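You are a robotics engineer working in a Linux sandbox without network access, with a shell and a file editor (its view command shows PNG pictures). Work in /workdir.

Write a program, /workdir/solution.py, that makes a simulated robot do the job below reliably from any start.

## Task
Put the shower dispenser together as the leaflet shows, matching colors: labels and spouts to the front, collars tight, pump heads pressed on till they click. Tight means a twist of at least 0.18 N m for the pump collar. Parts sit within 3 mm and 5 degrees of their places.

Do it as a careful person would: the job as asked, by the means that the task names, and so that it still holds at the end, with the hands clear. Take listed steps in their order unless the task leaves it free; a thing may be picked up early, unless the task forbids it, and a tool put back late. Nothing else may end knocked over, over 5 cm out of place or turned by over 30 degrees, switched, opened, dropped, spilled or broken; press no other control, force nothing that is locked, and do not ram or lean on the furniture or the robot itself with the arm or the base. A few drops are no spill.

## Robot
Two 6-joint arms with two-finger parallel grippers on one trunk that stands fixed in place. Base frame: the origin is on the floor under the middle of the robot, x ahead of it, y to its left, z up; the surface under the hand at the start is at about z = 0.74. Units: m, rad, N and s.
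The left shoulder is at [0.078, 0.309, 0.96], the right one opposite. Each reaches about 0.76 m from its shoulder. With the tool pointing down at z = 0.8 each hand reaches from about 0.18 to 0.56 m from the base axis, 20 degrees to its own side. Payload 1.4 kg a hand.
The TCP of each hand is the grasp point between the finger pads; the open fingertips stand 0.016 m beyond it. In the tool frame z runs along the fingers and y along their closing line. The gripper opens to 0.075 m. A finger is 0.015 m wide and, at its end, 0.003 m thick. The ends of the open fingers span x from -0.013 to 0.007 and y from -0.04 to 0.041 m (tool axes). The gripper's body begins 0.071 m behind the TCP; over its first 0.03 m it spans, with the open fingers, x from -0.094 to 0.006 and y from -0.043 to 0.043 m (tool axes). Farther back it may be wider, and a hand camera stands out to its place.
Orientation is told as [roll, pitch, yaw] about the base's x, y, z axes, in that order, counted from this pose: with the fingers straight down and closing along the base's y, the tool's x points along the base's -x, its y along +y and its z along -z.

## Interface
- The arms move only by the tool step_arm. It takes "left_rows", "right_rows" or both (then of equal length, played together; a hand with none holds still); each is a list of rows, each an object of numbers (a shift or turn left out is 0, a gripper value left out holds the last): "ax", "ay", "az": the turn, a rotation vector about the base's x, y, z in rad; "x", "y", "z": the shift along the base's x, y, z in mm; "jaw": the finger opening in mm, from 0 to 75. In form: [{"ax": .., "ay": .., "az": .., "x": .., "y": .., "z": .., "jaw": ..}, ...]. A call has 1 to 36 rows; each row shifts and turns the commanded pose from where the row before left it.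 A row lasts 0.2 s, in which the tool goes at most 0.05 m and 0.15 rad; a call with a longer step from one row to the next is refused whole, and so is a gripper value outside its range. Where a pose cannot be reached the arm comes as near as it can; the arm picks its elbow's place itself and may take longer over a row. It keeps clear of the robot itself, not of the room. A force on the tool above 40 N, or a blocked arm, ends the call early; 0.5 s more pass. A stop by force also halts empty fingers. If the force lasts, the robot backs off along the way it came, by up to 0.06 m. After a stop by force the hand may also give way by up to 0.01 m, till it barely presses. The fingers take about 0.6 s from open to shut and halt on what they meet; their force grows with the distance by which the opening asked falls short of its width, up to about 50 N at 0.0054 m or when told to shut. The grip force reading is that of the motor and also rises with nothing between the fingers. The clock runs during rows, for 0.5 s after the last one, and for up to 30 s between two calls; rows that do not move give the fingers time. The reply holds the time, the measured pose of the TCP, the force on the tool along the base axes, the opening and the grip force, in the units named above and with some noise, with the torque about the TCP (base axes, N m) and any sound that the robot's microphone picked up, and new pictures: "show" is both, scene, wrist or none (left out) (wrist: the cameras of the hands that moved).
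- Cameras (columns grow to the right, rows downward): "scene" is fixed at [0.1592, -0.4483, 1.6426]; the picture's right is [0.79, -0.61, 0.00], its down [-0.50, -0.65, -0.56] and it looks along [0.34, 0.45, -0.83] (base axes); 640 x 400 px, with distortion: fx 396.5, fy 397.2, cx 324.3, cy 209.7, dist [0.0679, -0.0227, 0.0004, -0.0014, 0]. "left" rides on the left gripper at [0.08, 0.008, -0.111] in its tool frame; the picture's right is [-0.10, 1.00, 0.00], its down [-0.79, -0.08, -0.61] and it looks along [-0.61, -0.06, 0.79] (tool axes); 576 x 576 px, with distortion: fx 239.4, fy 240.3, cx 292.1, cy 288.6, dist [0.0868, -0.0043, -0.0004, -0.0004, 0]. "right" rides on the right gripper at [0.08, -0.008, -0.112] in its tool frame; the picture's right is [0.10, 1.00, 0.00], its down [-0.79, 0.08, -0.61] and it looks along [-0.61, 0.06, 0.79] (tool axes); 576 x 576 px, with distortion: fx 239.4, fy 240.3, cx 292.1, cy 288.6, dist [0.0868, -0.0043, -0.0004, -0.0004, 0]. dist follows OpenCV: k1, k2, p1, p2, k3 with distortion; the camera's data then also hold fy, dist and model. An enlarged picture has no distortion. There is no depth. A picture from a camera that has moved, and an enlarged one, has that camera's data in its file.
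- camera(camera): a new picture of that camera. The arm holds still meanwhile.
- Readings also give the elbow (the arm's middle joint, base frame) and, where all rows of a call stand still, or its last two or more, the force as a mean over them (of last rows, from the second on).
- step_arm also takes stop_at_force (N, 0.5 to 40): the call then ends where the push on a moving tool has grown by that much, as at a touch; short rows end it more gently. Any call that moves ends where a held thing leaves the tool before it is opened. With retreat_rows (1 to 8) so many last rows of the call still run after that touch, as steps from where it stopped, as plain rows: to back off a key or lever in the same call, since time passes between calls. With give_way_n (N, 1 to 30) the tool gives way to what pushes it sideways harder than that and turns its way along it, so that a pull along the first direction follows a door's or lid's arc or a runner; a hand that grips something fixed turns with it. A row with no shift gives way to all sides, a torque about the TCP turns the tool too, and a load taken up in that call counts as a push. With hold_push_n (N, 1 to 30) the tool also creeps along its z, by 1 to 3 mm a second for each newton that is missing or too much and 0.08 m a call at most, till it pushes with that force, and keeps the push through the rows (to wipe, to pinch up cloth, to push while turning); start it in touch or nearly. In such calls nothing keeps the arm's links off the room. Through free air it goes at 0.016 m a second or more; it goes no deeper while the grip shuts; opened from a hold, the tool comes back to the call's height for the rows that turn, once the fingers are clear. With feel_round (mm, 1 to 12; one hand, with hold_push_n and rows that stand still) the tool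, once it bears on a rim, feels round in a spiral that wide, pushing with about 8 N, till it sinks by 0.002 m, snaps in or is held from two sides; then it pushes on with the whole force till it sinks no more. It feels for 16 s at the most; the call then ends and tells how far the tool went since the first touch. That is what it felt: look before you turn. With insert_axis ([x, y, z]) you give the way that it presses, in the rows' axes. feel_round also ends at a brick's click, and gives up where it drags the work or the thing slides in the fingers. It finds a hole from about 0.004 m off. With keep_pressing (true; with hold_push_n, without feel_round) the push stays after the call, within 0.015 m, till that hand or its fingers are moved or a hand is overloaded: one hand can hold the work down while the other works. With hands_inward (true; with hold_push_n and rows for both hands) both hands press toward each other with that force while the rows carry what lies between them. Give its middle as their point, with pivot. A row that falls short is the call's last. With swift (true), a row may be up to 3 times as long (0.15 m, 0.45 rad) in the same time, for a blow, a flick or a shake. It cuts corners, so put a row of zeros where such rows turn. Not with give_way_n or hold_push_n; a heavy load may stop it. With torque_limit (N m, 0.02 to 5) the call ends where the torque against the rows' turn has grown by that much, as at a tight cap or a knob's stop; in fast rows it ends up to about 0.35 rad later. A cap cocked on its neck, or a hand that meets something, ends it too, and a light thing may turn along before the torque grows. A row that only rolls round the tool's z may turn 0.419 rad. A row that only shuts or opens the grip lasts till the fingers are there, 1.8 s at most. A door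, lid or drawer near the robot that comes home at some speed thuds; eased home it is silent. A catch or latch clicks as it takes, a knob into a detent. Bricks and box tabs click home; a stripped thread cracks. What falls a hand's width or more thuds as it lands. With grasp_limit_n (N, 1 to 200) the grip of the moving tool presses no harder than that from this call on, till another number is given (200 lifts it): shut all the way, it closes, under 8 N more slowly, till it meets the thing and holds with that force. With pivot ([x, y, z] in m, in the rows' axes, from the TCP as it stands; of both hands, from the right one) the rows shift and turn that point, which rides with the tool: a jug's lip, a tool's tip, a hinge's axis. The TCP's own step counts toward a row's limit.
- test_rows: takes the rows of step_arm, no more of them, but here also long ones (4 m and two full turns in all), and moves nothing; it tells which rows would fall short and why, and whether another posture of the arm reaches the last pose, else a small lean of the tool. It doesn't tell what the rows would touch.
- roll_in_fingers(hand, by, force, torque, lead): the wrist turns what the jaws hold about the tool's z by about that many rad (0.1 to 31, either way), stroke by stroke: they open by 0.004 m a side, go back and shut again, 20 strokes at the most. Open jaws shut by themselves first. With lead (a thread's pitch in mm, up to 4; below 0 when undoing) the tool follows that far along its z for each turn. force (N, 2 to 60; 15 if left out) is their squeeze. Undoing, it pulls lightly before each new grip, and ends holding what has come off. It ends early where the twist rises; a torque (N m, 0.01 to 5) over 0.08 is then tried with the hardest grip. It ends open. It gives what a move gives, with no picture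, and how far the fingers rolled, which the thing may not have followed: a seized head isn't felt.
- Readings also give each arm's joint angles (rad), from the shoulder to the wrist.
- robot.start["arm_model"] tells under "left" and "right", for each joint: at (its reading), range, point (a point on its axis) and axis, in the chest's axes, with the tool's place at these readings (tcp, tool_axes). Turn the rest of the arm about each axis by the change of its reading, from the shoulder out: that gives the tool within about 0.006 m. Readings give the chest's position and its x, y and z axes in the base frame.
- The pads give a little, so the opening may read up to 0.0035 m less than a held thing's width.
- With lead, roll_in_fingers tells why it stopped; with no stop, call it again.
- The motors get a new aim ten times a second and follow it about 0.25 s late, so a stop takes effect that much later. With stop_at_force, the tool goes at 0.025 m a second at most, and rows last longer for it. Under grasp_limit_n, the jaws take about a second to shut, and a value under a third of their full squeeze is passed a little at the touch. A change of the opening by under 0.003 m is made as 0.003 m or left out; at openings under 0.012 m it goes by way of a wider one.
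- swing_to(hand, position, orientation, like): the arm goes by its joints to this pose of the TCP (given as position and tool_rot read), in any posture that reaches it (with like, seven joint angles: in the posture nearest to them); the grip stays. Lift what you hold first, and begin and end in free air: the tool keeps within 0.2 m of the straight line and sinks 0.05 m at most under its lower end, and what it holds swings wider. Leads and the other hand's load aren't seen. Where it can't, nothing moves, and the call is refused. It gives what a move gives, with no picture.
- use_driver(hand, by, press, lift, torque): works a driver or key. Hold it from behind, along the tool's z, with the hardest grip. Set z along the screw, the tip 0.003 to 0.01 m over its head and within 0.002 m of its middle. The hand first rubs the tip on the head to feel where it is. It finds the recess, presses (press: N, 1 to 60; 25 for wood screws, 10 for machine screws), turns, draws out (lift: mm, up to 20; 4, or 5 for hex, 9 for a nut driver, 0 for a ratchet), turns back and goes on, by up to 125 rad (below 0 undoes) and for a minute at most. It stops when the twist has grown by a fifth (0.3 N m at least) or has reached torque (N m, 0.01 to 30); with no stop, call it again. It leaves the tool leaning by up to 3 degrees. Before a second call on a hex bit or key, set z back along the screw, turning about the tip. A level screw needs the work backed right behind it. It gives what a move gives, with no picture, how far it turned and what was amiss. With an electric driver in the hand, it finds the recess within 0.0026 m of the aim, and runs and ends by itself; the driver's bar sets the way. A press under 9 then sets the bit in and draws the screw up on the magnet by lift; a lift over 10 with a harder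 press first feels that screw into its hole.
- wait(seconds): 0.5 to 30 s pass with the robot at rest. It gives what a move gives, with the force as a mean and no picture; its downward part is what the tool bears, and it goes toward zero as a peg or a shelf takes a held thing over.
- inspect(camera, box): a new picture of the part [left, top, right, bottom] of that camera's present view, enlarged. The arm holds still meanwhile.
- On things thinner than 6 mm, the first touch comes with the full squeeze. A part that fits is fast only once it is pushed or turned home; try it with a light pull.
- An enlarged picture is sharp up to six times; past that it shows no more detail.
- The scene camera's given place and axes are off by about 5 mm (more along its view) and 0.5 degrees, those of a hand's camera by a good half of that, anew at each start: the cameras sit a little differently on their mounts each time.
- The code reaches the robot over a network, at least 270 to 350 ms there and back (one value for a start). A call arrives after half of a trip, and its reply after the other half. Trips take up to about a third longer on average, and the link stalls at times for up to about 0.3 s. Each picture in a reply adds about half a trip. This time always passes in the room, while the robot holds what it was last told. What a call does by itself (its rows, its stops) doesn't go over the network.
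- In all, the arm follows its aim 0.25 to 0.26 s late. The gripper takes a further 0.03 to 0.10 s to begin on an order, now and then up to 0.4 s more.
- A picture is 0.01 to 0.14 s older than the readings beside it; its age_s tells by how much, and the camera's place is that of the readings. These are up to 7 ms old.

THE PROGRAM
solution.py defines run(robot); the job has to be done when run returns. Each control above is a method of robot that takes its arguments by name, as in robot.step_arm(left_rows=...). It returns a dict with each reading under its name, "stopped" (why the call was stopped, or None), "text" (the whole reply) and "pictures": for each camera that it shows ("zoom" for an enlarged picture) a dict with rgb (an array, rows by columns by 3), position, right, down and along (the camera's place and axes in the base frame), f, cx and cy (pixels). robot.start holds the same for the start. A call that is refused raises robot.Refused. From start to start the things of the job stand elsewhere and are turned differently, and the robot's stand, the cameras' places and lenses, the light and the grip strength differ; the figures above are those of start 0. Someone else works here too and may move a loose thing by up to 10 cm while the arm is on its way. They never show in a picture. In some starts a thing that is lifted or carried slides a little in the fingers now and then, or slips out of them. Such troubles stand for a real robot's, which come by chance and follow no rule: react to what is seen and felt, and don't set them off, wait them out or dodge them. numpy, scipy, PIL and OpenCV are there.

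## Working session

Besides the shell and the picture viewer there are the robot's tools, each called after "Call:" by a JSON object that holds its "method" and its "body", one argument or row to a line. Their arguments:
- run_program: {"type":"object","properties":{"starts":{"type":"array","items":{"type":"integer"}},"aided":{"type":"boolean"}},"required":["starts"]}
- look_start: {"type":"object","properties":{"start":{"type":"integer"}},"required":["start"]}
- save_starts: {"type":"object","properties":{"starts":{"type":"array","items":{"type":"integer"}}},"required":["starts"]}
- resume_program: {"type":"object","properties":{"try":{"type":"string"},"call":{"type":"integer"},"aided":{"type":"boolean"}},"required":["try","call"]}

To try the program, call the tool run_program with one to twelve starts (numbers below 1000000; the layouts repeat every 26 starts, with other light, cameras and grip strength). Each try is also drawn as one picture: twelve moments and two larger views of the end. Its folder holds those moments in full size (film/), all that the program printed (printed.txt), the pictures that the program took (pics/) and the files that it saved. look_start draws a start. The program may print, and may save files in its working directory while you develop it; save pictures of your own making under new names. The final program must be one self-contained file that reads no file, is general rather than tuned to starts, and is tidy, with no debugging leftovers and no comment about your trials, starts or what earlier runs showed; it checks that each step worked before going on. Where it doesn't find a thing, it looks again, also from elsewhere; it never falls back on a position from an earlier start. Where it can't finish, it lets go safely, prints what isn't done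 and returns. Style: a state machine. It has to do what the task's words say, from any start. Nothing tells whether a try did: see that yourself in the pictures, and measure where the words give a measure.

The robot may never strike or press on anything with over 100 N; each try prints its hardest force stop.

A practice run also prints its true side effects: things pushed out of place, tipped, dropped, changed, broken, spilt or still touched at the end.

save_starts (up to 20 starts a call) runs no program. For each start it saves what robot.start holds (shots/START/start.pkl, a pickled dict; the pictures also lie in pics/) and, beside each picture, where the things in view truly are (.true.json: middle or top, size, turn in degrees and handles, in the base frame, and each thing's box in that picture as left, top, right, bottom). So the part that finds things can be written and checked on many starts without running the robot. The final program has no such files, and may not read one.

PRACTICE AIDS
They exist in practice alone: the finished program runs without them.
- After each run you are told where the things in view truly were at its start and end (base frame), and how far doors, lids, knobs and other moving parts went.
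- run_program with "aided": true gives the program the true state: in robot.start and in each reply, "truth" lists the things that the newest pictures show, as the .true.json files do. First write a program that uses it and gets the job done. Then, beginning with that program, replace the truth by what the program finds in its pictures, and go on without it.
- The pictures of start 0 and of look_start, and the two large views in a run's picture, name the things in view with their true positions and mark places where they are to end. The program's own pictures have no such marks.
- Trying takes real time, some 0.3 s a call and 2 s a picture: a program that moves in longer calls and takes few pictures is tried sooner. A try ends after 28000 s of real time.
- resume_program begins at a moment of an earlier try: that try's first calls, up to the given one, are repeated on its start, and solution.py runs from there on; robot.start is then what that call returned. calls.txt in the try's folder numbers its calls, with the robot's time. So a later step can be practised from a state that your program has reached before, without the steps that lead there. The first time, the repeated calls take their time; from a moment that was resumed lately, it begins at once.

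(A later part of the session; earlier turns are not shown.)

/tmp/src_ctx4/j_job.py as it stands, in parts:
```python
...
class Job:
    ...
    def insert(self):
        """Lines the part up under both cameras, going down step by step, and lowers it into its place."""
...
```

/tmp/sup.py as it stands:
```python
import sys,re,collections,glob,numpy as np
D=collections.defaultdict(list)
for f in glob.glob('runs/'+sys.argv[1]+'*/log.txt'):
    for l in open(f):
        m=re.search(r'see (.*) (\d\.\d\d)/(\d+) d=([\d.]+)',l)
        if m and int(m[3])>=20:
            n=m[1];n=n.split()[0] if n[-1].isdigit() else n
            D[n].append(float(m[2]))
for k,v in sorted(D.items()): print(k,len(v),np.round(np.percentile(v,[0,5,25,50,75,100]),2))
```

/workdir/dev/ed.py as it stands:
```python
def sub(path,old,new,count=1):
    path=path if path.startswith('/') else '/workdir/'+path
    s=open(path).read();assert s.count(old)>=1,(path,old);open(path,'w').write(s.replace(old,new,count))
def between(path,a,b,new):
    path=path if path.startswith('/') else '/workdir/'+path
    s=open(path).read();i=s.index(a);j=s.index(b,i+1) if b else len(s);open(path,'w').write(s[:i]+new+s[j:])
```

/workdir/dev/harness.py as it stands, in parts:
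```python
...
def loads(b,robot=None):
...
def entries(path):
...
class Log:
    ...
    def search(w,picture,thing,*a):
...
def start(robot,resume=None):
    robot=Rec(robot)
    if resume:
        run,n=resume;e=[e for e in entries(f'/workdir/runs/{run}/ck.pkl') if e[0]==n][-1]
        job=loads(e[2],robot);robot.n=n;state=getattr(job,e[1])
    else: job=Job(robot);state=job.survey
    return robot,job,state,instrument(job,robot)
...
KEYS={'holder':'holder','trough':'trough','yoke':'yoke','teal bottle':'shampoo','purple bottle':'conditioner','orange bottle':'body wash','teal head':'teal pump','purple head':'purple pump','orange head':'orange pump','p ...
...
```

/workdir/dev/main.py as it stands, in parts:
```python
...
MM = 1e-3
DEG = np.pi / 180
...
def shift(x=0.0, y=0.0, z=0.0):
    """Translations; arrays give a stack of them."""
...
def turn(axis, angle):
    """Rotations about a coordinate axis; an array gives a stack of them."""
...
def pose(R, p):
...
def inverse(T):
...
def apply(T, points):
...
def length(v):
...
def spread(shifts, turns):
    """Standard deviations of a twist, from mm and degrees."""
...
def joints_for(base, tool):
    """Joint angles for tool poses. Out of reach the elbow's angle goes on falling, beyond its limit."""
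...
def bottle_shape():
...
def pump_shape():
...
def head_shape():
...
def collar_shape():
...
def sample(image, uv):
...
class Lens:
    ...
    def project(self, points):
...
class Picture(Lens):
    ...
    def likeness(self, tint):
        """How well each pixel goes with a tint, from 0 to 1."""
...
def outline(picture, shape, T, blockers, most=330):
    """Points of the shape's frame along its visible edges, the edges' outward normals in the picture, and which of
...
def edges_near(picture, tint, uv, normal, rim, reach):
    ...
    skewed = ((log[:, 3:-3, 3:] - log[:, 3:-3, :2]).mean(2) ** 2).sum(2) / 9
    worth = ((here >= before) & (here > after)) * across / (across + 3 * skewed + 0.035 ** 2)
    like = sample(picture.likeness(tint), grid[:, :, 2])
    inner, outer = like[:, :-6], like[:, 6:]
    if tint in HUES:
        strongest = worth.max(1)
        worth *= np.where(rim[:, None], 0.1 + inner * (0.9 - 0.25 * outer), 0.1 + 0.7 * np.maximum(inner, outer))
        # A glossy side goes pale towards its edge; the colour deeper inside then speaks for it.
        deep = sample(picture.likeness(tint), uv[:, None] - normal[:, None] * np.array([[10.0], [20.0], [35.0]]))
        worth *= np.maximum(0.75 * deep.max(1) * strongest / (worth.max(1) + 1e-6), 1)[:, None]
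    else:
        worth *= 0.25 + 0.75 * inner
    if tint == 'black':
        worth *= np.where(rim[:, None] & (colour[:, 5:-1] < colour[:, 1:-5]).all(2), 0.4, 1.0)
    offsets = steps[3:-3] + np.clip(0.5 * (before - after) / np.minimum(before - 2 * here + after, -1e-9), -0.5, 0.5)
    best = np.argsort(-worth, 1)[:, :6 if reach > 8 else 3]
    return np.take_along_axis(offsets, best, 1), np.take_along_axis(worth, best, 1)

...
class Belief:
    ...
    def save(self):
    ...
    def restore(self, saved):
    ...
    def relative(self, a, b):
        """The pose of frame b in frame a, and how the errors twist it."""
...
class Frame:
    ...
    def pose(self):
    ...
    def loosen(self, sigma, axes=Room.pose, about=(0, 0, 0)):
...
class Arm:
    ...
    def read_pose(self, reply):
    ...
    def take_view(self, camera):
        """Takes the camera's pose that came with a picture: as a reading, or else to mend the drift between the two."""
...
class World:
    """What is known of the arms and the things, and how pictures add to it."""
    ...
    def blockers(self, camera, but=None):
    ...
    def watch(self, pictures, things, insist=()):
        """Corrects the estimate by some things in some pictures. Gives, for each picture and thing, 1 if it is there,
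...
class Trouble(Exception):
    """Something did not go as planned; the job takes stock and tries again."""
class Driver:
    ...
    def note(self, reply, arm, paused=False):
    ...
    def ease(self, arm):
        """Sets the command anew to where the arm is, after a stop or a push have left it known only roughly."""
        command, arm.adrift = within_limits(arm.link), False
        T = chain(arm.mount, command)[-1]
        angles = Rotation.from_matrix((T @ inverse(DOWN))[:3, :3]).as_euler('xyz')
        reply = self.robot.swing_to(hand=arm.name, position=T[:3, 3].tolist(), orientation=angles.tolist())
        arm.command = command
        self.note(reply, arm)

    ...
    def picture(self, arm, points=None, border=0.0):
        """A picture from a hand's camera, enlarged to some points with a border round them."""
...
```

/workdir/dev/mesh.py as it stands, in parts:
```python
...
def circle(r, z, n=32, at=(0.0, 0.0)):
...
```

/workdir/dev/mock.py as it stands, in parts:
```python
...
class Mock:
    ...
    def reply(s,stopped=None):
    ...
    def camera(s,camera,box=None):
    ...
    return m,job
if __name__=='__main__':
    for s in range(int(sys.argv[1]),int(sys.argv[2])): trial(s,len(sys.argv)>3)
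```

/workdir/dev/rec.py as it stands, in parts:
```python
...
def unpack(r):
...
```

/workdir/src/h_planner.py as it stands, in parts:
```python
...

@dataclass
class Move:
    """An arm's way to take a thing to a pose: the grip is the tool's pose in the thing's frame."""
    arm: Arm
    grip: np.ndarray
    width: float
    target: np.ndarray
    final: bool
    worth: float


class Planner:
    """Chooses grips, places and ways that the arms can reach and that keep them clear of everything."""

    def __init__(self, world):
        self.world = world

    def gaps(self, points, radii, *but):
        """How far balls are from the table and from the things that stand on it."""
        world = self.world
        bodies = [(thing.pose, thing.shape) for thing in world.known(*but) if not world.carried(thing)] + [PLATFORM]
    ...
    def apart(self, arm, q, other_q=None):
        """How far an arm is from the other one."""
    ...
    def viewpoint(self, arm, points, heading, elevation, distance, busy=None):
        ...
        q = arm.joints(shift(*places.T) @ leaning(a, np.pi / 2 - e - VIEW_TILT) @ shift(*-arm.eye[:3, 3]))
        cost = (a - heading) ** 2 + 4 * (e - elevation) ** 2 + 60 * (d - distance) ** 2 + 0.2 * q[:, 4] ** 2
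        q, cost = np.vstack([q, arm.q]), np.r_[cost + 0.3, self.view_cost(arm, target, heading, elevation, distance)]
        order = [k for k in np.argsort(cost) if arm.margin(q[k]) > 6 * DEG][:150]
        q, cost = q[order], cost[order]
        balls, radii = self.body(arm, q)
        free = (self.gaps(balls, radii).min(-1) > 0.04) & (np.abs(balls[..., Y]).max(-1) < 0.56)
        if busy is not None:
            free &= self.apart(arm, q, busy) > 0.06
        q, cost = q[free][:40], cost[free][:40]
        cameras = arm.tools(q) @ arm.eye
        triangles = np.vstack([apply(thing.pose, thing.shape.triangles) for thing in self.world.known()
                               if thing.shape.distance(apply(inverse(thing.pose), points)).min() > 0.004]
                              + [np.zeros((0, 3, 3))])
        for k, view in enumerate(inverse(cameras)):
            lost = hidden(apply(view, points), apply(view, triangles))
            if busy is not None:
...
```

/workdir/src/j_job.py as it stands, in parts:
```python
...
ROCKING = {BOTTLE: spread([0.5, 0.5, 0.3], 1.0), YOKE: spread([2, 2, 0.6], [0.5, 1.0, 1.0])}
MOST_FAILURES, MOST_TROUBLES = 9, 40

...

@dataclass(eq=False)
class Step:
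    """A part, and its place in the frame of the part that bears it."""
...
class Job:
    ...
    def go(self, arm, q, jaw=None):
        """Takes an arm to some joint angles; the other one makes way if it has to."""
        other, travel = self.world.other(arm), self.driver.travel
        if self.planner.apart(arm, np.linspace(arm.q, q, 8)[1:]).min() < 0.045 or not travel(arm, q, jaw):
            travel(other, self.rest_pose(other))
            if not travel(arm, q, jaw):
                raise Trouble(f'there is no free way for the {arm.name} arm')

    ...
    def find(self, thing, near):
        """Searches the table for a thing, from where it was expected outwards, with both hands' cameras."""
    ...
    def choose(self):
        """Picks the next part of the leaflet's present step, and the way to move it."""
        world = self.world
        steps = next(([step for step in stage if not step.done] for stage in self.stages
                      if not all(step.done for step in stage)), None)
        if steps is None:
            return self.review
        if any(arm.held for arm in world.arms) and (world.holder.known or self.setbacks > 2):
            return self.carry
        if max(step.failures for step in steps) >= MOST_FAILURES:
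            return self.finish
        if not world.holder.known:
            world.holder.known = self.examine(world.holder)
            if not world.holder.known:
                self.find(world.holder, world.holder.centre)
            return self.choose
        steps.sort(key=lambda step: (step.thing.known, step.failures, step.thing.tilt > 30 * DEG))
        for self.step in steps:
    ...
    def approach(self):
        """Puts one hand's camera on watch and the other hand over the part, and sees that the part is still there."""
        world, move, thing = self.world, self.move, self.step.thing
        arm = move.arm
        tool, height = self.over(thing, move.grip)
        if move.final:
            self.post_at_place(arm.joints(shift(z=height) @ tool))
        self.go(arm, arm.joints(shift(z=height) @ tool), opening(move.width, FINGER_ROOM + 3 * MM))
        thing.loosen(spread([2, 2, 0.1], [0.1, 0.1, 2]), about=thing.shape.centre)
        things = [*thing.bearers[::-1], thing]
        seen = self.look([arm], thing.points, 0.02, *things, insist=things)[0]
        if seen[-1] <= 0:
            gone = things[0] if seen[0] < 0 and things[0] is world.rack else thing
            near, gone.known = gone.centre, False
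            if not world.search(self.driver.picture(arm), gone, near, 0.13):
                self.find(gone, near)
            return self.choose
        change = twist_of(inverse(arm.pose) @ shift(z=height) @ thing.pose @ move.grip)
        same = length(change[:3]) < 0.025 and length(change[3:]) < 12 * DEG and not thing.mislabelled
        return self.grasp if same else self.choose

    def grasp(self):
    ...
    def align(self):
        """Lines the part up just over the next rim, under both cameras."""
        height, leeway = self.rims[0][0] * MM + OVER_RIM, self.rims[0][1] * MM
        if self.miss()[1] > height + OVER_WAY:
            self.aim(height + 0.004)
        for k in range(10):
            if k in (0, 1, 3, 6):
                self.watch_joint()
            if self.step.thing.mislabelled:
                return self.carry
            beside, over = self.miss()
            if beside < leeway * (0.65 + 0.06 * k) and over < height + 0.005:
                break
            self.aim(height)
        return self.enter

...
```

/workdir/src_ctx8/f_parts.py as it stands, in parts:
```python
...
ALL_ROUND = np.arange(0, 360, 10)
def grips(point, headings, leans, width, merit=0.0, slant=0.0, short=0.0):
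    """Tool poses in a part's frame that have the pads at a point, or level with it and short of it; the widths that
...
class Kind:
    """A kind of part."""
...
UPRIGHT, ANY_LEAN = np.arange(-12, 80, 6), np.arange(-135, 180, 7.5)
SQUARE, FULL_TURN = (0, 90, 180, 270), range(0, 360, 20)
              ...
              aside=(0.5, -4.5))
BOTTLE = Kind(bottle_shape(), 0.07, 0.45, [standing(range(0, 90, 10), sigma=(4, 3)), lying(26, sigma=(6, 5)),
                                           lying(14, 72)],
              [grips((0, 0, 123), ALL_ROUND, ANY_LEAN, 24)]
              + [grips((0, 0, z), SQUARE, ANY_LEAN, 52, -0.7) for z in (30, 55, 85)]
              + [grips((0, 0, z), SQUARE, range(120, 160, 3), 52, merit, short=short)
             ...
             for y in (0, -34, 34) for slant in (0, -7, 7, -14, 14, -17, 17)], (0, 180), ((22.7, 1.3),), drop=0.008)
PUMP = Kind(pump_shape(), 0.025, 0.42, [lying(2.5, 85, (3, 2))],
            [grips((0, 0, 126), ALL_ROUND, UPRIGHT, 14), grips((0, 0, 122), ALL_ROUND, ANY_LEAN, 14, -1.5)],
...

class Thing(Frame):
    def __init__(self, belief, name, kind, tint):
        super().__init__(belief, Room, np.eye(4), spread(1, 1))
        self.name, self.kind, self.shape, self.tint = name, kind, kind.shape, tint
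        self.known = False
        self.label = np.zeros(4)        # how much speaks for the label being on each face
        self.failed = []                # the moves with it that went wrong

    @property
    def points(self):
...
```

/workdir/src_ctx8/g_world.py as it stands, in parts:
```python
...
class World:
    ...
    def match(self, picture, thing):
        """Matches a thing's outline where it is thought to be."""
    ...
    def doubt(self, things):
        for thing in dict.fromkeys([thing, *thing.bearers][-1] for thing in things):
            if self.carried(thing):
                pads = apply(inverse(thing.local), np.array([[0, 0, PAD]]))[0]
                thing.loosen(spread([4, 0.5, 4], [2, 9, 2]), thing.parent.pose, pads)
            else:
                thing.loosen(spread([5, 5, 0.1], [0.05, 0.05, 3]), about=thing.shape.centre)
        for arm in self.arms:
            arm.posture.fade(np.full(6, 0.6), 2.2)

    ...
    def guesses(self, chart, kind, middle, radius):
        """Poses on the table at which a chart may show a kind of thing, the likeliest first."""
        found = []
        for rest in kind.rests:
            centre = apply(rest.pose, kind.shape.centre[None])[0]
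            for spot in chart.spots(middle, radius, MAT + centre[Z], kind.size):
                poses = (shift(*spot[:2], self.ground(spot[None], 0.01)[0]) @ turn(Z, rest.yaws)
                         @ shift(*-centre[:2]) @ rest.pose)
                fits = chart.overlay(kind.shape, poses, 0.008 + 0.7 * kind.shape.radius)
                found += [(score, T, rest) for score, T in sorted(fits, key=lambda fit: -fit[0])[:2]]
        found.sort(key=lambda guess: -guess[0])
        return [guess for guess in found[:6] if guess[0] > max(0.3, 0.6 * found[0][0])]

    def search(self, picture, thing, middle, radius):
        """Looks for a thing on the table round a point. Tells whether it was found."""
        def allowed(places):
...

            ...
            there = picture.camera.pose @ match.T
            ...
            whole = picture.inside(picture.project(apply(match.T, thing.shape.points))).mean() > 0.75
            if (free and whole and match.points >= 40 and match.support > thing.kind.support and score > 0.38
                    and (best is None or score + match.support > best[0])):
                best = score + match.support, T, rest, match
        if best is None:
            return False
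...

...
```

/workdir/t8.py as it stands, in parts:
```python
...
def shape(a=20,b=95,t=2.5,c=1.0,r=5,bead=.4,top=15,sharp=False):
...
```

```bash
cd /workdir && python3 - <<'E'
import sys;sys.path.insert(0,'dev')
from ed import *
F='src/f_parts.py';G='src/g_world.py';P='src/h_planner.py';J='src/j_job.py'
between(F,'@dataclass\nclass Rest:','@dataclass(eq=False)\nclass Kind:','''@dataclass
class Rest:
    """A way to lie on the table: the pose at yaw 0, the yaws to try in a search, how well the pose then holds, and by
    how much better than the usual way it has to match a picture."""
    pose: np.ndarray
    yaws: np.ndarray
    sigma: np.ndarray
    handicap: float = 0.0


def standing(yaws=(0,), height=0.0, sigma=(0.4, 0.25)):
    return Rest(shift(z=height * MM), np.array(yaws) * DEG, spread([60, 60, sigma[0]], [sigma[1], sigma[1], 8]))


def lying(height, tilt=90, roll=0, sigma=(6, 6), handicap=0.0, yaws=range(0, 360, 15)):
    return Rest(shift(z=height * MM) @ turn(Y, tilt * DEG) @ turn(Z, roll * DEG), np.array(yaws) * DEG,
                spread([60, 60, sigma[0]], [sigma[1], sigma[1], 8]), handicap)


''')
between(F,'BOTTLE = Kind(','              [grips((0, 0, 123)','''BOTTLE = Kind(bottle_shape(), 0.07, 0.45,
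              [standing(range(0, 90, 10), sigma=(4, 3)), lying(26), lying(14, 72)]
              + [lying(35, 90, roll, handicap=0.03) for roll in (-22, 22, 45)],
''')
between(F,'PUMP = Kind(','class Thing(','''PUMP = Kind(pump_shape(), 0.025, 0.42, [lying(2.5, 85, sigma=(3, 2))],
            [grips((0, 0, 126), ALL_ROUND, UPRIGHT, 14), grips((0, 0, 122), ALL_ROUND, ANY_LEAN, 14, -1.5)],
            FULL_TURN, ((108, 3),), 0.125)
COLLAR = Kind(collar_shape(), 0.03, 0.42,
              [standing(), lying(15.7, 90, 0, (0.4, 0.5), 0.06), lying(18, 180, 0, (0.4, 0.25), 0.06, (0,))],
              [grips((0, 0, 15), ALL_ROUND, UPRIGHT, 31), grips((0, 0, 9), ALL_ROUND, ANY_LEAN, 31, -1.5)],
              FULL_TURN, ((42, 3), (8, 1.2)))
HEAD = Kind(head_shape(), 0.028, 0.48,
            [standing(range(0, 360, 15))] + [lying(11.2, 87, roll, (1, 3), 0.06) for roll in (101, -101)]
            + [lying(4.4, -23.7, 0, (1, 2), 0.03), lying(23, 180, 0, (0.4, 1), 0.06)],
            [grips((0, 0, 19), (-40, -30, -20, -10, 0, 10, 20, 30, 40, 160, 170, 180, 190, 200), UPRIGHT, 25),
             grips((0, 0, 5), (90, 270), ANY_LEAN, 22, -1.5)], (0,), ((14.5, 0.9),))


''')
sub(G,"""                found += [(score, T, rest) for score, T in sorted(fits, key=lambda fit: -fit[0])[:2]]
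        found.sort(key=lambda guess: -guess[0])
        return [guess for guess in found[:6] if guess[0] > max(0.3, 0.6 * found[0][0])]
""","""                found += [(score, T, rest) for score, T in sorted(fits, key=lambda fit: -fit[0])[:2]]
        found.sort(key=lambda guess: guess[2].handicap - guess[0])
        return [guess for guess in found[:4 + len(kind.rests)] if guess[0] > max(0.3, 0.6 * found[0][0])]
""")
sub(G,"""            if (free and whole and match.points >= 40 and match.support > thing.kind.support and score > 0.38
                    and (best is None or score + match.support > best[0])):
                best = score + match.support, T, rest, match
""","""            support = match.support - rest.handicap
            if (free and whole and match.points >= 40 and support > thing.kind.support and score > 0.38
                    and (best is None or score + support > best[0])):
                best = score + support, T, rest, match
""")
sub(G,"""                thing.loosen(spread([4, 0.5, 4], [2, 9, 2]), thing.parent.pose, pads)
""","""                thing.loosen(spread([4, 0.5, 4], [2, 9, 2]), thing.parent.pose, pads)
                thing.loosen(spread(0, [0, 0, 0.3 / length(thing.shape.points[:, :2]).max()]), thing.pose)
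""")
sub(P,"free &= self.apart(arm, q, busy) > 0.06","free &= self.apart(arm, q, busy) > 0.075")
sub(J,"min() < 0.045 or not travel","min() < 0.06 or not travel")
sub(J,"""                self.find(gone, near)
            return self.choose
        change""","""                self.find(gone, near)
            raise Trouble(f'the {gone.name} was not where it had been seen')
        change""")
sub(J,"""        same = length(change[:3]) < 0.025 and length(change[3:]) < 12 * DEG and not thing.mislabelled
        return self.grasp if same else self.choose
""","""        if length(change[:3]) < 0.025 and length(change[3:]) < 12 * DEG and not thing.mislabelled:
            return self.grasp
        self.step.failures += 1
        return self.choose
""")
sub(J,"""            if self.step.thing.mislabelled:
                return self.carry
""","""            if self.step.thing.mislabelled:
                raise Trouble(f'the label of the {self.step.thing.name} is on another side')
""")
sub(J,"if max(step.failures for step in steps) >= MOST_FAILURES:","if max(step.failures for step in steps) >= MOST_FAILURES or self.driver.reply['time_s'] > MOST_SECONDS:")
sub(J,"MOST_FAILURES, MOST_TROUBLES = 9, 40","MOST_FAILURES, MOST_TROUBLES, MOST_SECONDS = 12, 40, 2400")
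E
./build.sh; cat dev/srch.py; grep -n "return self\.\(choose\|carry\|align\|screw\|survey\|reach\)" src/j_job.py
```

```text
"""search candidates on recorded survey pictures, against the truth"""
import sys;sys.path.insert(0,'/workdir/dev')
from harness import *
import rec
out=[]
for run in sys.argv[2:]:
    E=list(entries(f'/workdir/runs/{run}/rec.pkl'));st=rec.unpack(E[0][3]);job=Job(type('R',(),dict(start=st))());w=job.world
    truth={}
    for e in E:
        for t in e[3].get('truth',[]): truth[t['name'],tuple(t['centre'])]=t
    mg0=World.match_guess;cands=[]
    def mg(w,p,t,T,rest):
        m=mg0(w,p,t,T,rest);cands.append((m,p.camera.pose@m.T));return m
    w.match_guess=lambda *a:mg(w,*a)
    for n,name,kw,r,_ in E[1:]:
        if name=='step_arm':
            arm=w.arms[int('right_rows' in kw)];arm.command=joints_for(arm.mount,arm.read_pose(r));job.driver.note(r,arm);continue
        arm=w.arms[int(kw['camera']=='right')];p=Picture(list(rec.unpack(r)['pictures'].values())[0],arm.camera);arm.take_view(p.read)
        if n<3: w.check_mount(p,arm);continue
        C=arm.camera.pose;ray=C[:3,:3]@np.r_[(p.size/2-p.c)/p.f,1];mid=C[:3,3]+ray*(MAT-C[2,3])/ray[2]
        w.watch([p],[t for t in w.known() if length(t.centre-mid)<.27])
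        for t in w.things:
            if t.known or t.kind is PUMP or not (w.holder.known or t is w.holder): continue
            cands.clear();ok=w.search(p,t,mid,.2);key=KEYS.get(t.name) or KEYS.get(t.name.split()[0],'zzz')
            tc=[np.array(x['centre']) for x in truth.values() if key in x['name']]
            if t is w.rack: tc=[np.mean([x['centre'] for x in truth.values() if 'dip' in x['name']],0)]
            if t is w.holder and not tc: tc=[np.mean([x['centre'] for x in truth.values() if 'dip' in x['name']],0)+[-.065,.26,0]]
            for m,T in cands:
                if m.points<40: continue
                c=apply(T,t.shape.centre[None])[0];d=min(length((c-x)[:2]) for x in tc)
                out.append((run,n,t.name,m.support,d,ok,bool(p.inside(p.project(apply(m.T,t.shape.points))).mean()>.75)))
            if ok:
                d=min(length((t.centre-x)[:2]) for x in tc)
                if d>.015: print(run,n,t.name,'FALSE? %.0f'%(d*1e3))
            if ok and t is w.rack:
                for pump,y in zip(w.pumps,(.05,0,-.05)): pump.restart(w.rack,w.rack.pose@shift(0,y,.011),spread(1,1));pump.known=True
    print(run,'missing',[t.name for t in w.things if not t.known],flush=True)
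pickle.dump(out,open(sys.argv[1],'wb'))
220:        return self.choose
248:            return self.carry
255:            return self.choose
260:                return self.reach
264:                return self.choose
272:                return self.choose
310:        return self.choose
337:        return self.carry
379:        return self.align
409:            return self.align if self.rims else self.lower
414:        return self.align
479:            return self.choose
491:        return self.choose
519:        return self.screw
556:        return self.screw if step.turned < thread else self.cinch
571:            return self.screw
599:        return self.choose if self.stages else self.survey
```

```bash
cd /workdir && cat dev/rec.py; cat > dev/resrch.py <<'E'
"""searches things anew in recorded pictures: resrch.py RUN a b [name filter]"""
import sys;sys.path.insert(0,'/workdir/dev')
from harness import *
import rec
def replay(run,a,b):
    """yields (n, world, picture, truth) for pictures in a..b, starting from the last checkpoint before each"""
    cks=[e for e in entries(f'/workdir/runs/{run}/ck.pkl') if e[0]<=b];truth={};job=None;at=-1
    first=max([e[0] for e in cks if e[0]<a] or [0])
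    for n,name,kw,r,_ in entries(f'/workdir/runs/{run}/rec.pkl'):
        if n>b: break
        k={}
        for t in r.get('truth',[]):
            k[t['name']]=k.get(t['name'],-1)+1
            if 'collar' in t['name'] or 'dip' in t['name']: truth[t['name'],tuple(t['centre'])]=t
            else: truth[t['name']]=t
        if n<=first: continue
        e=[e for e in cks if e[0]<n][-1]
        if e[0]!=at: job=loads(e[2]);at=e[0]
        w=job.world
        if name in('step_arm','swing_to'):
            arm=w.arms[int('right_rows' in kw or kw.get('hand')=='right')];arm.command=joints_for(arm.mount,arm.read_pose(r));job.driver.note(r,arm);continue
        if not r.get('pictures'): continue
        arm=w.arms[int(kw['camera']=='right')];p=Picture(list(rec.unpack(r)['pictures'].values())[0],arm.camera);arm.take_view(p.read)
        if n>=a: yield n,job,p,truth
if __name__=='__main__':
    run,a,b=sys.argv[1],int(sys.argv[2]),int(sys.argv[3]);flt=sys.argv[4]
    for n,job,p,truth in replay(run,a,b):
        w=job.world
        for t in w.things:
            if flt not in t.name: continue
            key=KEYS.get(t.name) or KEYS.get(t.name.split()[0]);tt=[x for x in truth.values() if key in x['name']]
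            if not tt: continue
            tt=tt[0];saved=w.belief.save();cands=[];mg0=World.match_guess
            def mg(p_,t_,T,rest):
                m=mg0(w,p_,t_,T,rest);cands.append('%d:%.2f'%([r is rest for r in t.kind.rests].index(True),m.support));return m
            w.match_guess=mg;t0=time.process_time();t.known=False;ok=w.search(p,t,np.array(tt['centre']),.13);del w.match_guess
            print(n,t.name,ok,' '.join(cands),'%.1fs'%(time.process_time()-t0),*(((t.centre-tt['centre'])*1e3).round(),'tilt %.0f/%.0f'%(np.degrees(t.tilt),tt['tilt']),'xz',t.pose[2,:2].round(2)) if ok else ())
            w.belief.restore(saved)
E
python3 dev/resrch.py 020_start60 126 160 "purple bottle"; python3 dev/resrch.py 020_start63 625 682 "purple head"
```

```text
"""Development only: records every call and reply."""
import time, pickle, cv2, numpy as np
def pack(r):
    r = dict(r)
    ps = {}
    for k, p in (r.get('pictures') or {}).items():
        p = dict(p); p['png'] = cv2.imencode('.png', p.pop('rgb'), [cv2.IMWRITE_PNG_COMPRESSION, 1])[1]; ps[k] = p
    r['pictures'] = ps
    return r
def unpack(r):
    r = dict(r); ps = {}
    for k, p in r['pictures'].items():
        p = dict(p); p['rgb'] = cv2.imdecode(p.pop('png'), 1); ps[k] = p
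    r['pictures'] = ps
    return r
class Rec:
    def __init__(self, robot, path='rec.pkl'):
        self._r = robot; self.Refused = robot.Refused; self.start = robot.start
        self._f = open(path, 'wb'); self.n = 0; self.tag = None; self.last = robot.start
        self._put('start', {}, robot.start)
    def _put(self, name, kw, r):
        pickle.dump((self.n, name, kw, pack(r), self.tag), self._f); self._f.flush()
    def __getattr__(self, name):
        def call(**kw):
            self.n += 1
            t = time.time(); r = getattr(self._r, name)(**kw); r['real'] = time.time() - t; r['cpu'] = time.process_time()
            self._put(name, kw, r); self.last = r
            return r
        return call
def load(path):
    out = []
    with open(path, 'rb') as f:
        while True:
            try: out.append(pickle.load(f))
            except EOFError: return out
126 purple bottle True 5:0.62 5:0.51 4:0.63 3:0.48 1:0.14 1:0.18 1:0.17 3:0.45 1:0.14 4:0.36 1.4s [ 7. 25. -5.] tilt 86/87 xz [-0.81  0.58]
128 purple bottle False 1:0.13 2:0.08 1:0.31 1:0.16 2:0.27 1:0.09 3:0.18 3:0.06 4:0.09 5:0.16 2.6s
129 purple bottle False 1:0.20 1:0.26 2:0.07 1:0.15 2:0.15 1:0.14 3:0.27 3:0.09 4:0.11 5:0.16 1.7s
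131 purple bottle True 2:0.45 4:0.62 1:0.39 4:0.61 3:0.48 2:0.30 1:0.42 3:0.48 5:0.62 5:0.61 1.4s [ 2.  7. -6.] tilt 85/87 xz [-0.84  0.54]
132 purple bottle True 2:0.45 4:0.61 3:0.48 1:0.42 2:0.34 4:0.61 1:0.42 5:0.60 3:0.53 5:0.61 1.4s [ 3.  6. -6.] tilt 85/87 xz [-0.84  0.53]
134 purple bottle True 2:0.46 4:0.69 1:0.43 3:0.53 1:0.35 5:0.69 4:0.69 2:0.41 5:0.54 3:0.53 1.5s [-2. 13. -3.] tilt 88/87 xz [-0.82  0.56]
136 purple bottle False 1:0.12 1:0.16 2:0.08 3:0.04 2:0.13 3:0.13 1:0.06 2:0.05 1:0.07 5:0.32 3.2s
137 purple bottle False 1:0.21 1:0.16 1:0.14 2:0.07 1:0.10 2:0.06 3:0.14 2:0.06 4:0.11 3:0.17 2.1s
139 purple bottle True 2:0.46 4:0.62 1:0.46 4:0.63 3:0.48 2:0.45 1:0.46 3:0.55 5:0.62 5:0.64 1.4s [ 4.  6. -5.] tilt 85/87 xz [-0.84  0.54]
141 purple bottle False 1:0.14 1:0.16 2:0.14 2:0.07 3:0.05 3:0.03 1:0.08 5:0.19 5:0.25 4:0.04 2.0s
142 purple bottle False 1:0.22 1:0.22 2:0.24 2:0.09 1:0.16 3:0.06 3:0.06 5:0.30 4:0.11 5:0.31 1.6s
144 purple bottle True 2:0.42 4:0.67 1:0.45 2:0.41 3:0.43 4:0.63 3:0.52 1:0.34 5:0.67 5:0.65 1.4s [ 2. 10. -2.] tilt 87/87 xz [-0.83  0.56]
145 purple bottle True 2:0.33 4:0.66 1:0.42 2:0.39 3:0.38 4:0.67 1:0.33 3:0.52 5:0.68 5:0.67 1.4s [ 1. 10. -3.] tilt 87/87 xz [-0.83  0.56]
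146 purple bottle True 2:0.47 4:0.64 1:0.48 4:0.63 2:0.45 1:0.32 3:0.54 3:0.42 5:0.65 5:0.66 1.3s [ 2. 10. -3.] tilt 87/87 xz [-0.83  0.56]
148 purple bottle False 1:0.12 1:0.08 2:0.08 3:0.21 2:0.18 4:0.11 5:0.11 4:0.10 2:0.09 3:0.06 2.8s
149 purple bottle False 1:0.10 1:0.20 2:0.03 1:0.21 2:0.10 3:0.27 3:0.10 4:0.20 5:0.11 5:0.19 1.7s
151 purple bottle True 2:0.47 4:0.63 1:0.43 2:0.41 3:0.50 4:0.61 1:0.44 3:0.54 5:0.63 5:0.63 1.4s [ 3. 10. -5.] tilt 85/87 xz [-0.84  0.54]
153 purple bottle False 2:0.24 1:0.17 2:0.26 4:0.11 1:0.16 1:0.08 5:0.20 5:0.20 4:0.15 3:0.24 2.5s
154 purple bottle False 2:0.15 1:0.20 2:0.28 4:0.21 1:0.21 1:0.13 5:0.30 5:0.23 4:0.23 3:0.38 1.5s
156 purple bottle True 2:0.43 4:0.66 1:0.46 2:0.41 4:0.65 3:0.39 3:0.52 1:0.35 5:0.67 5:0.67 1.5s [ 1. 13. -3.] tilt 87/87 xz [-0.83  0.56]
158 purple bottle False 1:0.10 1:0.02 2:0.11 2:0.17 3:0.07 5:0.29 5:0.19 1:0.13 3:0.06 4:0.03 2.6s
159 purple bottle False 1:0.24 1:0.07 2:0.33 2:0.24 5:0.22 3:0.18 5:0.40 1:0.19 3:0.13 5:0.14 1.4s
625 purple head True 3:0.71 4:0.37 0:0.27 0:0.19 1:0.19 2:0.19 3:0.55 4:0.26 2:0.24 1.7s [-4.  2.  0.] tilt 23/23 xz [0.38 0.  ]
628 purple head False 3:0.39 3:0.40 0:0.34 4:0.33 2:0.18 2:0.18 1:0.24 3:0.32 3:0.26 1.0s
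629 purple head False 3:0.39 0:0.32 3:0.41 0:0.33 4:0.25 4:0.26 2:0.22 2:0.21 1:0.28 1.3s
631 purple head True 3:0.67 0:0.51 2:0.32 4:0.40 0:0.54 1:0.43 1:0.43 3:0.66 4:0.43 0.9s [-4.  4.  0.] tilt 23/23 xz [0.38 0.01]
634 purple head False  0.0s
636 purple head False  0.0s
641 purple head False  0.0s
643 purple head False  0.0s
644 purple head False  0.0s
646 purple head False  0.0s
647 purple head False  0.0s
650 purple head False  0.0s
651 purple head False  0.0s
656 purple head False  0.0s
657 purple head False  0.0s
660 purple head False  0.0s
661 purple head False  0.0s
665 purple head True 3:0.70 0:0.39 4:0.28 1:0.19 3:0.17 2:0.26 4:0.23 0:0.24 2:0.31 1.5s [-2.  4.  0.] tilt 23/23 xz [ 0.39 -0.  ]
666 purple head True 3:0.67 0:0.51 4:0.38 1:0.31 3:0.28 2:0.31 0:0.31 2:0.45 4:0.33 0.8s [-0.  3.  0.] tilt 22/23 xz [0.37 0.03]
669 purple head True 3:0.69 0:0.34 1:0.25 4:0.28 2:0.26 3:0.17 4:0.25 2:0.15 1:0.18 1.4s [-5.  4.  0.] tilt 23/23 xz [ 0.39 -0.  ]
670 purple head True 3:0.70 0:0.43 1:0.35 4:0.36 2:0.37 3:0.28 2:0.44 4:0.33 0:0.30 0.8s [-4.  3. -0.] tilt 21/23 xz [0.36 0.01]
674 purple head False 3:0.44 0:0.35 4:0.32 2:0.24 0:0.35 1:0.28 1:0.28 3:0.40 4:0.26 0.8s
675 purple head False 3:0.43 0:0.34 4:0.26 2:0.22 0:0.35 1:0.28 1:0.30 3:0.41 4:0.28 0.8s
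677 purple head True 3:0.67 0:0.53 2:0.32 4:0.44 0:0.52 1:0.43 1:0.46 4:0.40 3:0.64 0.8s [-1.  5.  0.] tilt 22/23 xz [0.38 0.01]
681 purple head True 3:0.71 0:0.40 4:0.27 1:0.21 3:0.19 2:0.25 4:0.19 0:0.25 2:0.34 1.4s [-2.  4.  0.] tilt 23/23 xz [0.39 0.  ]
682 purple head True 3:0.66 0:0.51 4:0.35 1:0.34 3:0.29 2:0.31 0:0.30 2:0.43 4:0.29 0.8s [-1.  4.  0.] tilt 22/23 xz [0.37 0.02]
```

```bash
cd /workdir && sed -i 's/def replay(run,a,b):/def replay(run,a,b,reload=True):/; s/if e\[0\]!=at: job=/if e[0]!=at and (reload or job is None): job=/' dev/resrch.py && cat > /tmp/t22.py <<'E'
import sys;sys.path.insert(0,'/workdir/dev')
from resrch import *
for a,b in ((134,136),(139,141),(146,148),(151,153),(156,158)):
    for n,job,p,truth in replay('020_start60',a,b,False):
        w=job.world;t=w.bottles[1]
        if n==a: t.known=False;print(w.search(p,t,t.centre,.15),end=' ')
        else:
            t.loosen(spread([2, 2, 0.1], [0.1, 0.1, 2]), about=t.shape.centre);s=w.watch([p],[t],[t]);print(n,s,'%.2f'%w.match(p,t).support,t.centre*1e3,t.pose[2,:3])
E
python3 /tmp/t22.py; python3 ov.py 020_start63 628 629 631 s=.7
```

```text
True 136 [[-1.]] 0.23 [655.4  380.6  776.48] [-0.82  0.57  0.04]
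True 141 [[-1.]] 0.20 [659.96 374.75 773.77] [-0.84  0.54  0.09]
True 148 [[-1.]] 0.35 [658.69 378.29 775.8 ] [-0.83  0.56  0.06]
True 153 [[-1.]] 0.23 [659.8  377.73 774.12] [-0.84  0.54  0.09]
True 158 [[1.]] 0.39 [658.21 380.88 779.59] [-0.82  0.57  0.06]
```

View /workdir/v/a.png

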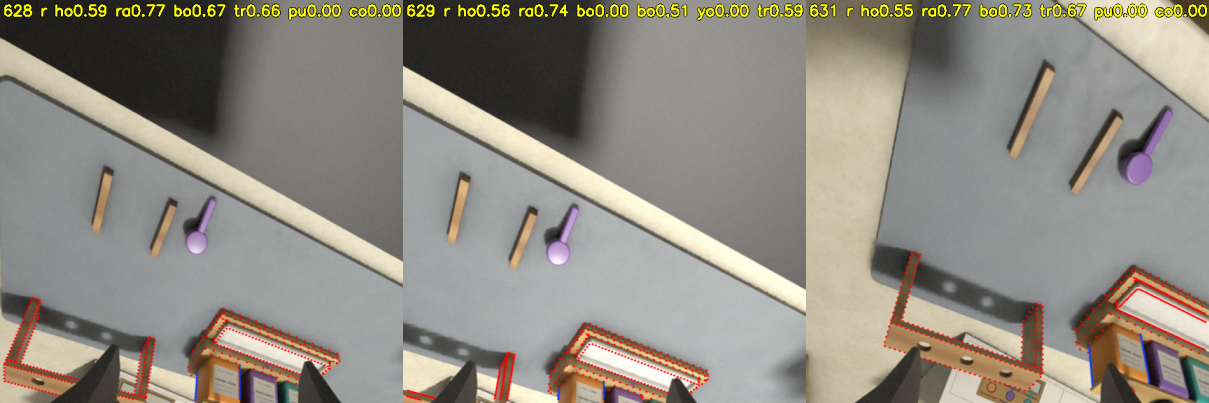

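```bash
cd /workdir && cat dev/dbg.py | head -30; cat > /tmp/t22.py <<'E'
import sys;sys.path.insert(0,'/workdir/dev');sys.path.insert(0,'/workdir')
from resrch import *
from dbg import save
ims=[]
def draw(im,p,w,t,T,col):
    X_,_,_=outline(p,t.shape,T,w.blockers(p.camera,t),most=130)
    for q in p.project(apply(T,X_)): cv2.circle(im,(int(q[0]*16),int(q[1]*16)),18,col,-1,cv2.LINE_AA,4)
for a,b in ((134,136),(139,141),(156,158)):
    for n,job,p,truth in replay('020_start60',a,b,False):
        w=job.world;t=w.bottles[1];im=np.uint8(255*(p.rgb/255)**.8).copy()
        if n==a: t.known=False;print(w.search(p,t,t.centre,.15),end=' ');draw(im,p,w,t,inverse(p.camera.pose)@t.pose,(255,0,0))
        else:
            draw(im,p,w,t,inverse(p.camera.pose)@t.pose,(0,255,0));T,J=w.belief.relative(p.camera,t);print(np.sqrt(np.diag(J@w.belief.cov@J.T))*[1e3,1e3,1e3,57,57,57])
            t.loosen(spread([2, 2, 0.1], [0.1, 0.1, 2]), about=t.shape.centre);s=w.watch([p],[t],[t]);m=w.match(p,t);print(n,s,'%.2f'%m.support,t.centre*1e3,t.pose[2,:3]);draw(im,p,w,t,m.T,(255,0,0))
        ims.append(im)
save(ims[::2]+ims[1::2],cols=3,scale=.8)
for n,job,p,truth in replay('020_start63',631,631):
    B=inverse(job.world.board)@p.camera.pose
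    for u,v in ((1048,68),(1015,153),(1118,116),(1076,188)):
        ray=B[:3,:3]@np.r_[(np.array([(u-806)/.7,v/.7])-p.c)/p.f,1];print(((B[:3,3]+ray*(.012-B[2,3])/ray[2])*1e3).round())
E
python3 /tmp/t22.py
```

```text
"""development helpers for main.py"""
import sys,pickle,json,time
sys.path.insert(0,'/workdir/dev')
import numpy as np,cv2
import main as M
from main import *
import rec
from PIL import Image
np.set_printoptions(precision=2,suppress=True,linewidth=200)
def save(ims,out='/workdir/v/a.png',cols=3,scale=1):
    if scale!=1: ims=[cv2.resize(i,None,fx=scale,fy=scale,interpolation=cv2.INTER_AREA) for i in ims]
    h=max(i.shape[0] for i in ims);w=max(i.shape[1] for i in ims);rows=(len(ims)+cols-1)//cols
    A=np.zeros((rows*h,min(cols,len(ims))*w,3),np.uint8)
    for k,i in enumerate(ims): A[k//cols*h:k//cols*h+i.shape[0],k%cols*w:k%cols*w+i.shape[1]]=i
    Image.fromarray(A).save(out)
def draw(w,pic,text='',things=None,gamma=.75,hands=False):
    im=np.uint8(255*(pic.rgb/255)**gamma).copy()
    items=[(t.pose,t.shape,t) for t in (things or w.known())]+[(a.pose,hand_shape(round(a.width/MM)),None) for a in w.arms if hands]
    for P,shape,t in items:
        T=inverse(pic.camera.pose)@P
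        X_,n,rim=outline(pic,shape,T,w.blockers(pic.camera,t) if t else np.zeros((0,3,3)),most=200)
        for p in pic.project(apply(T,X_)): cv2.circle(im,(int(p[0]*16),int(p[1]*16)),10,(255,0,0) if t and t.tint not in('orange','wood') else (0,60,255),-1,cv2.LINE_AA,4)
    cv2.putText(im,str(text),(4,22),0,.7,(0,0,0),4);cv2.putText(im,str(text),(4,22),0,.7,(255,255,0),2)
    return im
NAMES={'holder':'holder','trough':'trough','yoke':'yoke','teal bottle':'shampoo','purple bottle':'conditioner','orange bottle':'body wash','teal head':'teal pump','purple head':'purple pump','orange head':'orange pump','pump':'dip tube','collar':'collar'}
def compare(w,truth):
    """errors against the truth, after matching the holders"""
    H=[t for t in truth if 'holder' in t['name']]
    G=np.eye(4)
    if H and w.holder.known: G=shift(*H[0]['centre'][:2],MAT)@turn(Z,np.radians(H[0]['yaw']+90))@inverse(w.holder.pose)
True [4.64 3.66 4.46 0.73 0.6  0.83]
136 [[-1.]] 0.23 [655.4  380.6  776.48] [-0.82  0.57  0.04]
True [4.81 3.28 5.04 0.79 0.66 0.78]
141 [[-1.]] 0.20 [659.96 374.75 773.77] [-0.84  0.54  0.09]
True [4.62 3.2  4.58 0.76 0.62 0.76]
158 [[1.]] 0.39 [658.21 380.88 779.59] [-0.82  0.57  0.06]
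[-133. -289.   12.]
[ -68. -286.   12.]
[-133. -221.   12.]
[ -68. -219.   12.]
```

View /workdir/v/a.png

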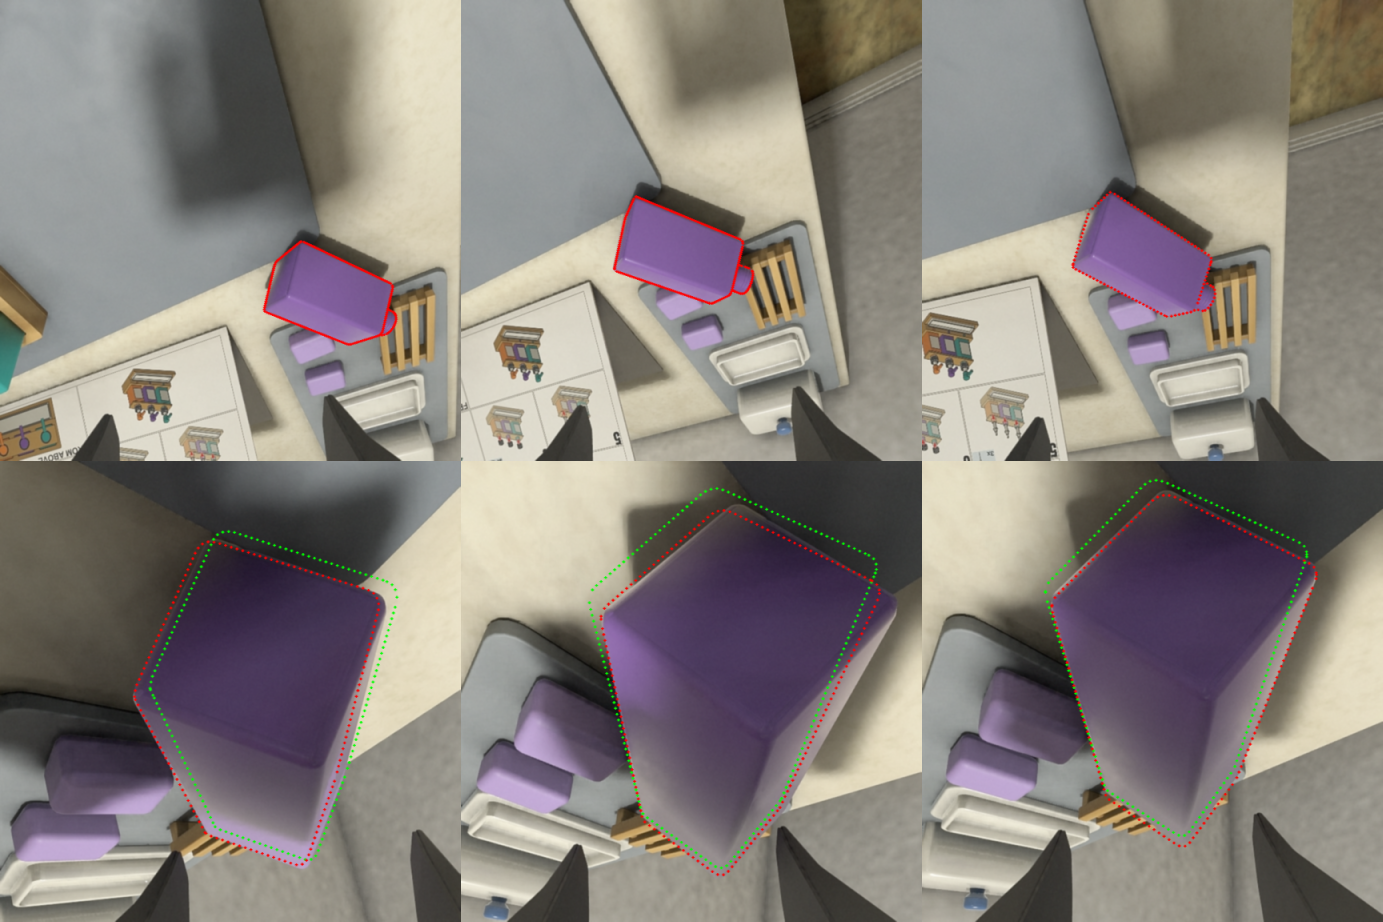

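```bash
cd /workdir && cat dev/sup.py; ls runs | tr '\n' ' '
```

```text
"""support of true and of displaced poses on recorded pictures"""
import sys;sys.path.insert(0,'/workdir/dev')
from harness import *
import rec
W=World(pickle.load(open('/workdir/shots/0/start.pkl','rb')));TH={t.name:t for t in W.things}
R=np.random.default_rng(0);out=[]
for spec in sys.argv[2:]:
    run,last,every=spec.split(':');ov={}
    for e in entries(f'/workdir/runs/{run}/ov.pkl'):
        d=ov.setdefault(e[0],{})
        if e[1] not in d or e[3]>d[e[1]][3]: d[e[1]]=e
    k=0
    for n,name,kw,r,tag in entries(f'/workdir/runs/{run}/rec.pkl'):
        if n>int(last): break
        if n not in ov or not r['pictures']: continue
        k+=1
        if k%int(every): continue
        p=Picture(list(rec.unpack(r)['pictures'].values())[0],None)
        for _,nm,T,sup,poses,hands in ov[n].values():
            t=TH[nm];bl=np.vstack([apply(P,TH[k].shape.triangles) for k,P in poses.items() if k!=nm]+[apply(P,hand_shape(round(w/MM)).triangles) for P,w in hands])
            A=adjoint(shift(*t.shape.centre));cov=lambda a,b:(A*spread(a,b)**2)@A.T
            m=register(p,t.shape,t.tint,T,cov(1,.7),bl)
            if m.points<20: continue
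            a=R.uniform(0,7);f=register(p,t.shape,t.tint,shift(.022*np.cos(a),.022*np.sin(a))@T,cov(4,3),bl)
            far=length((f.T-T)@np.r_[t.shape.centre,1])>.008
            out.append((run,n,nm,m.support,m.points,f.support if far and f.points>=20 else np.nan,f.points))
pickle.dump(out,open(sys.argv[1],'wb'))
for key in ('holder','rack','trough','bottle','yoke','pump','collar','head'):
    for lo,hi in ((20,100),(100,999)):
        s=np.array([(o[3],o[5]) for o in out if key in o[2] and lo<=o[4]<hi])
        if len(s): print(key,lo,len(s),'true',np.percentile(s[:,0],[0,3,10,50]),'false',np.nanpercentile(s[:,1],[50,90,97,100]))
002_start0 003_start7 004_start7 005_start7 006_start7 007_start10 007_start2 007_start4 007_start7 008_start7 009_start111 009_start137 009_start33 009_start59 009_start7 009_start85 011_start26 011_start27 011_start28 011_start29 011_start30 011_start31 011_start32 011_start34 011_start35 011_start36 011_start37 011_start38 012_start36 013_start30 013_start33 013_start36 014_start30 015_start30 016_start30 017_start30 018_start26 018_start27 018_start33 019_start163 019_start53 019_start54 020_start52 020_start58 020_start60 020_start63 
```

```bash
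cd /workdir && sed -i "s/            t=TH\[nm\];bl=/            if os.environ.get('ONLY') and not any(k in nm for k in os.environ['ONLY'].split(',')): continue\n            t=TH[nm];bl=/" dev/sup.py && sed -i "s#^import main as M#import importlib;sys.modules['main']=importlib.import_module(os.environ.get('MAIN','main'))\nimport main as M#" dev/harness.py && cp dev/main.py dev/main_a.py && python3 - <<'E'
import sys;sys.path.insert(0,'dev')
from ed import *
sub('src/c_vision.py',"""        deep = sample(picture.likeness(tint), uv[:, None] - normal[:, None] * np.array([[10.0], [20.0], [35.0]]))
""","""        depths = length(uv.std(0)) * np.array([[0.06], [0.15], [0.3], [0.5], [0.8]])
        deep = sample(picture.likeness(tint), uv[:, None] - normal[:, None] * depths)
""")
E
./build.sh; S="019_start53:450:3 019_start54:700:4 019_start163:600:4 020_start52:712:4 020_start58:635:4 020_start63:660:4"; (MAIN=main_a ONLY=bottle,head python3 dev/sup.py /tmp/sa.pkl $S > /tmp/o1 & ONLY=bottle,head python3 dev/sup.py /tmp/sb.pkl $S > /tmp/o2; wait); cat /tmp/o1 /tmp/o2; python3 /tmp/t22.py | grep "\[\["
```

```text
bottle 20 64 true [0.15 0.17 0.49 0.7 ] false [0.09 0.24 0.34 0.4 ]
bottle 100 222 true [0.25 0.44 0.5  0.6 ] false [0.14 0.32 0.4  0.61]
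head 20 6 true [0.71 0.72 0.73 0.78] false [0.1  0.22 0.3  0.33]
head 100 49 true [0.29 0.41 0.58 0.7 ] false [0.07 0.14 0.16 0.18]
bottle 20 64 true [0.16 0.19 0.53 0.75] false [0.1  0.26 0.33 0.38]
bottle 100 222 true [0.26 0.48 0.54 0.63] false [0.17 0.35 0.42 0.63]
head 20 6 true [0.71 0.72 0.73 0.78] false [0.09 0.22 0.29 0.32]
head 100 49 true [0.29 0.41 0.6  0.7 ] false [0.08 0.14 0.17 0.19]
136 [[1.]] 0.42 [656.91 378.59 778.1 ] [-0.82  0.57  0.04]
141 [[-1.]] 0.27 [661.65 373.32 773.95] [-0.84  0.53  0.09]
158 [[1.]] 0.51 [658.62 380.59 779.58] [-0.82  0.57  0.05]
```

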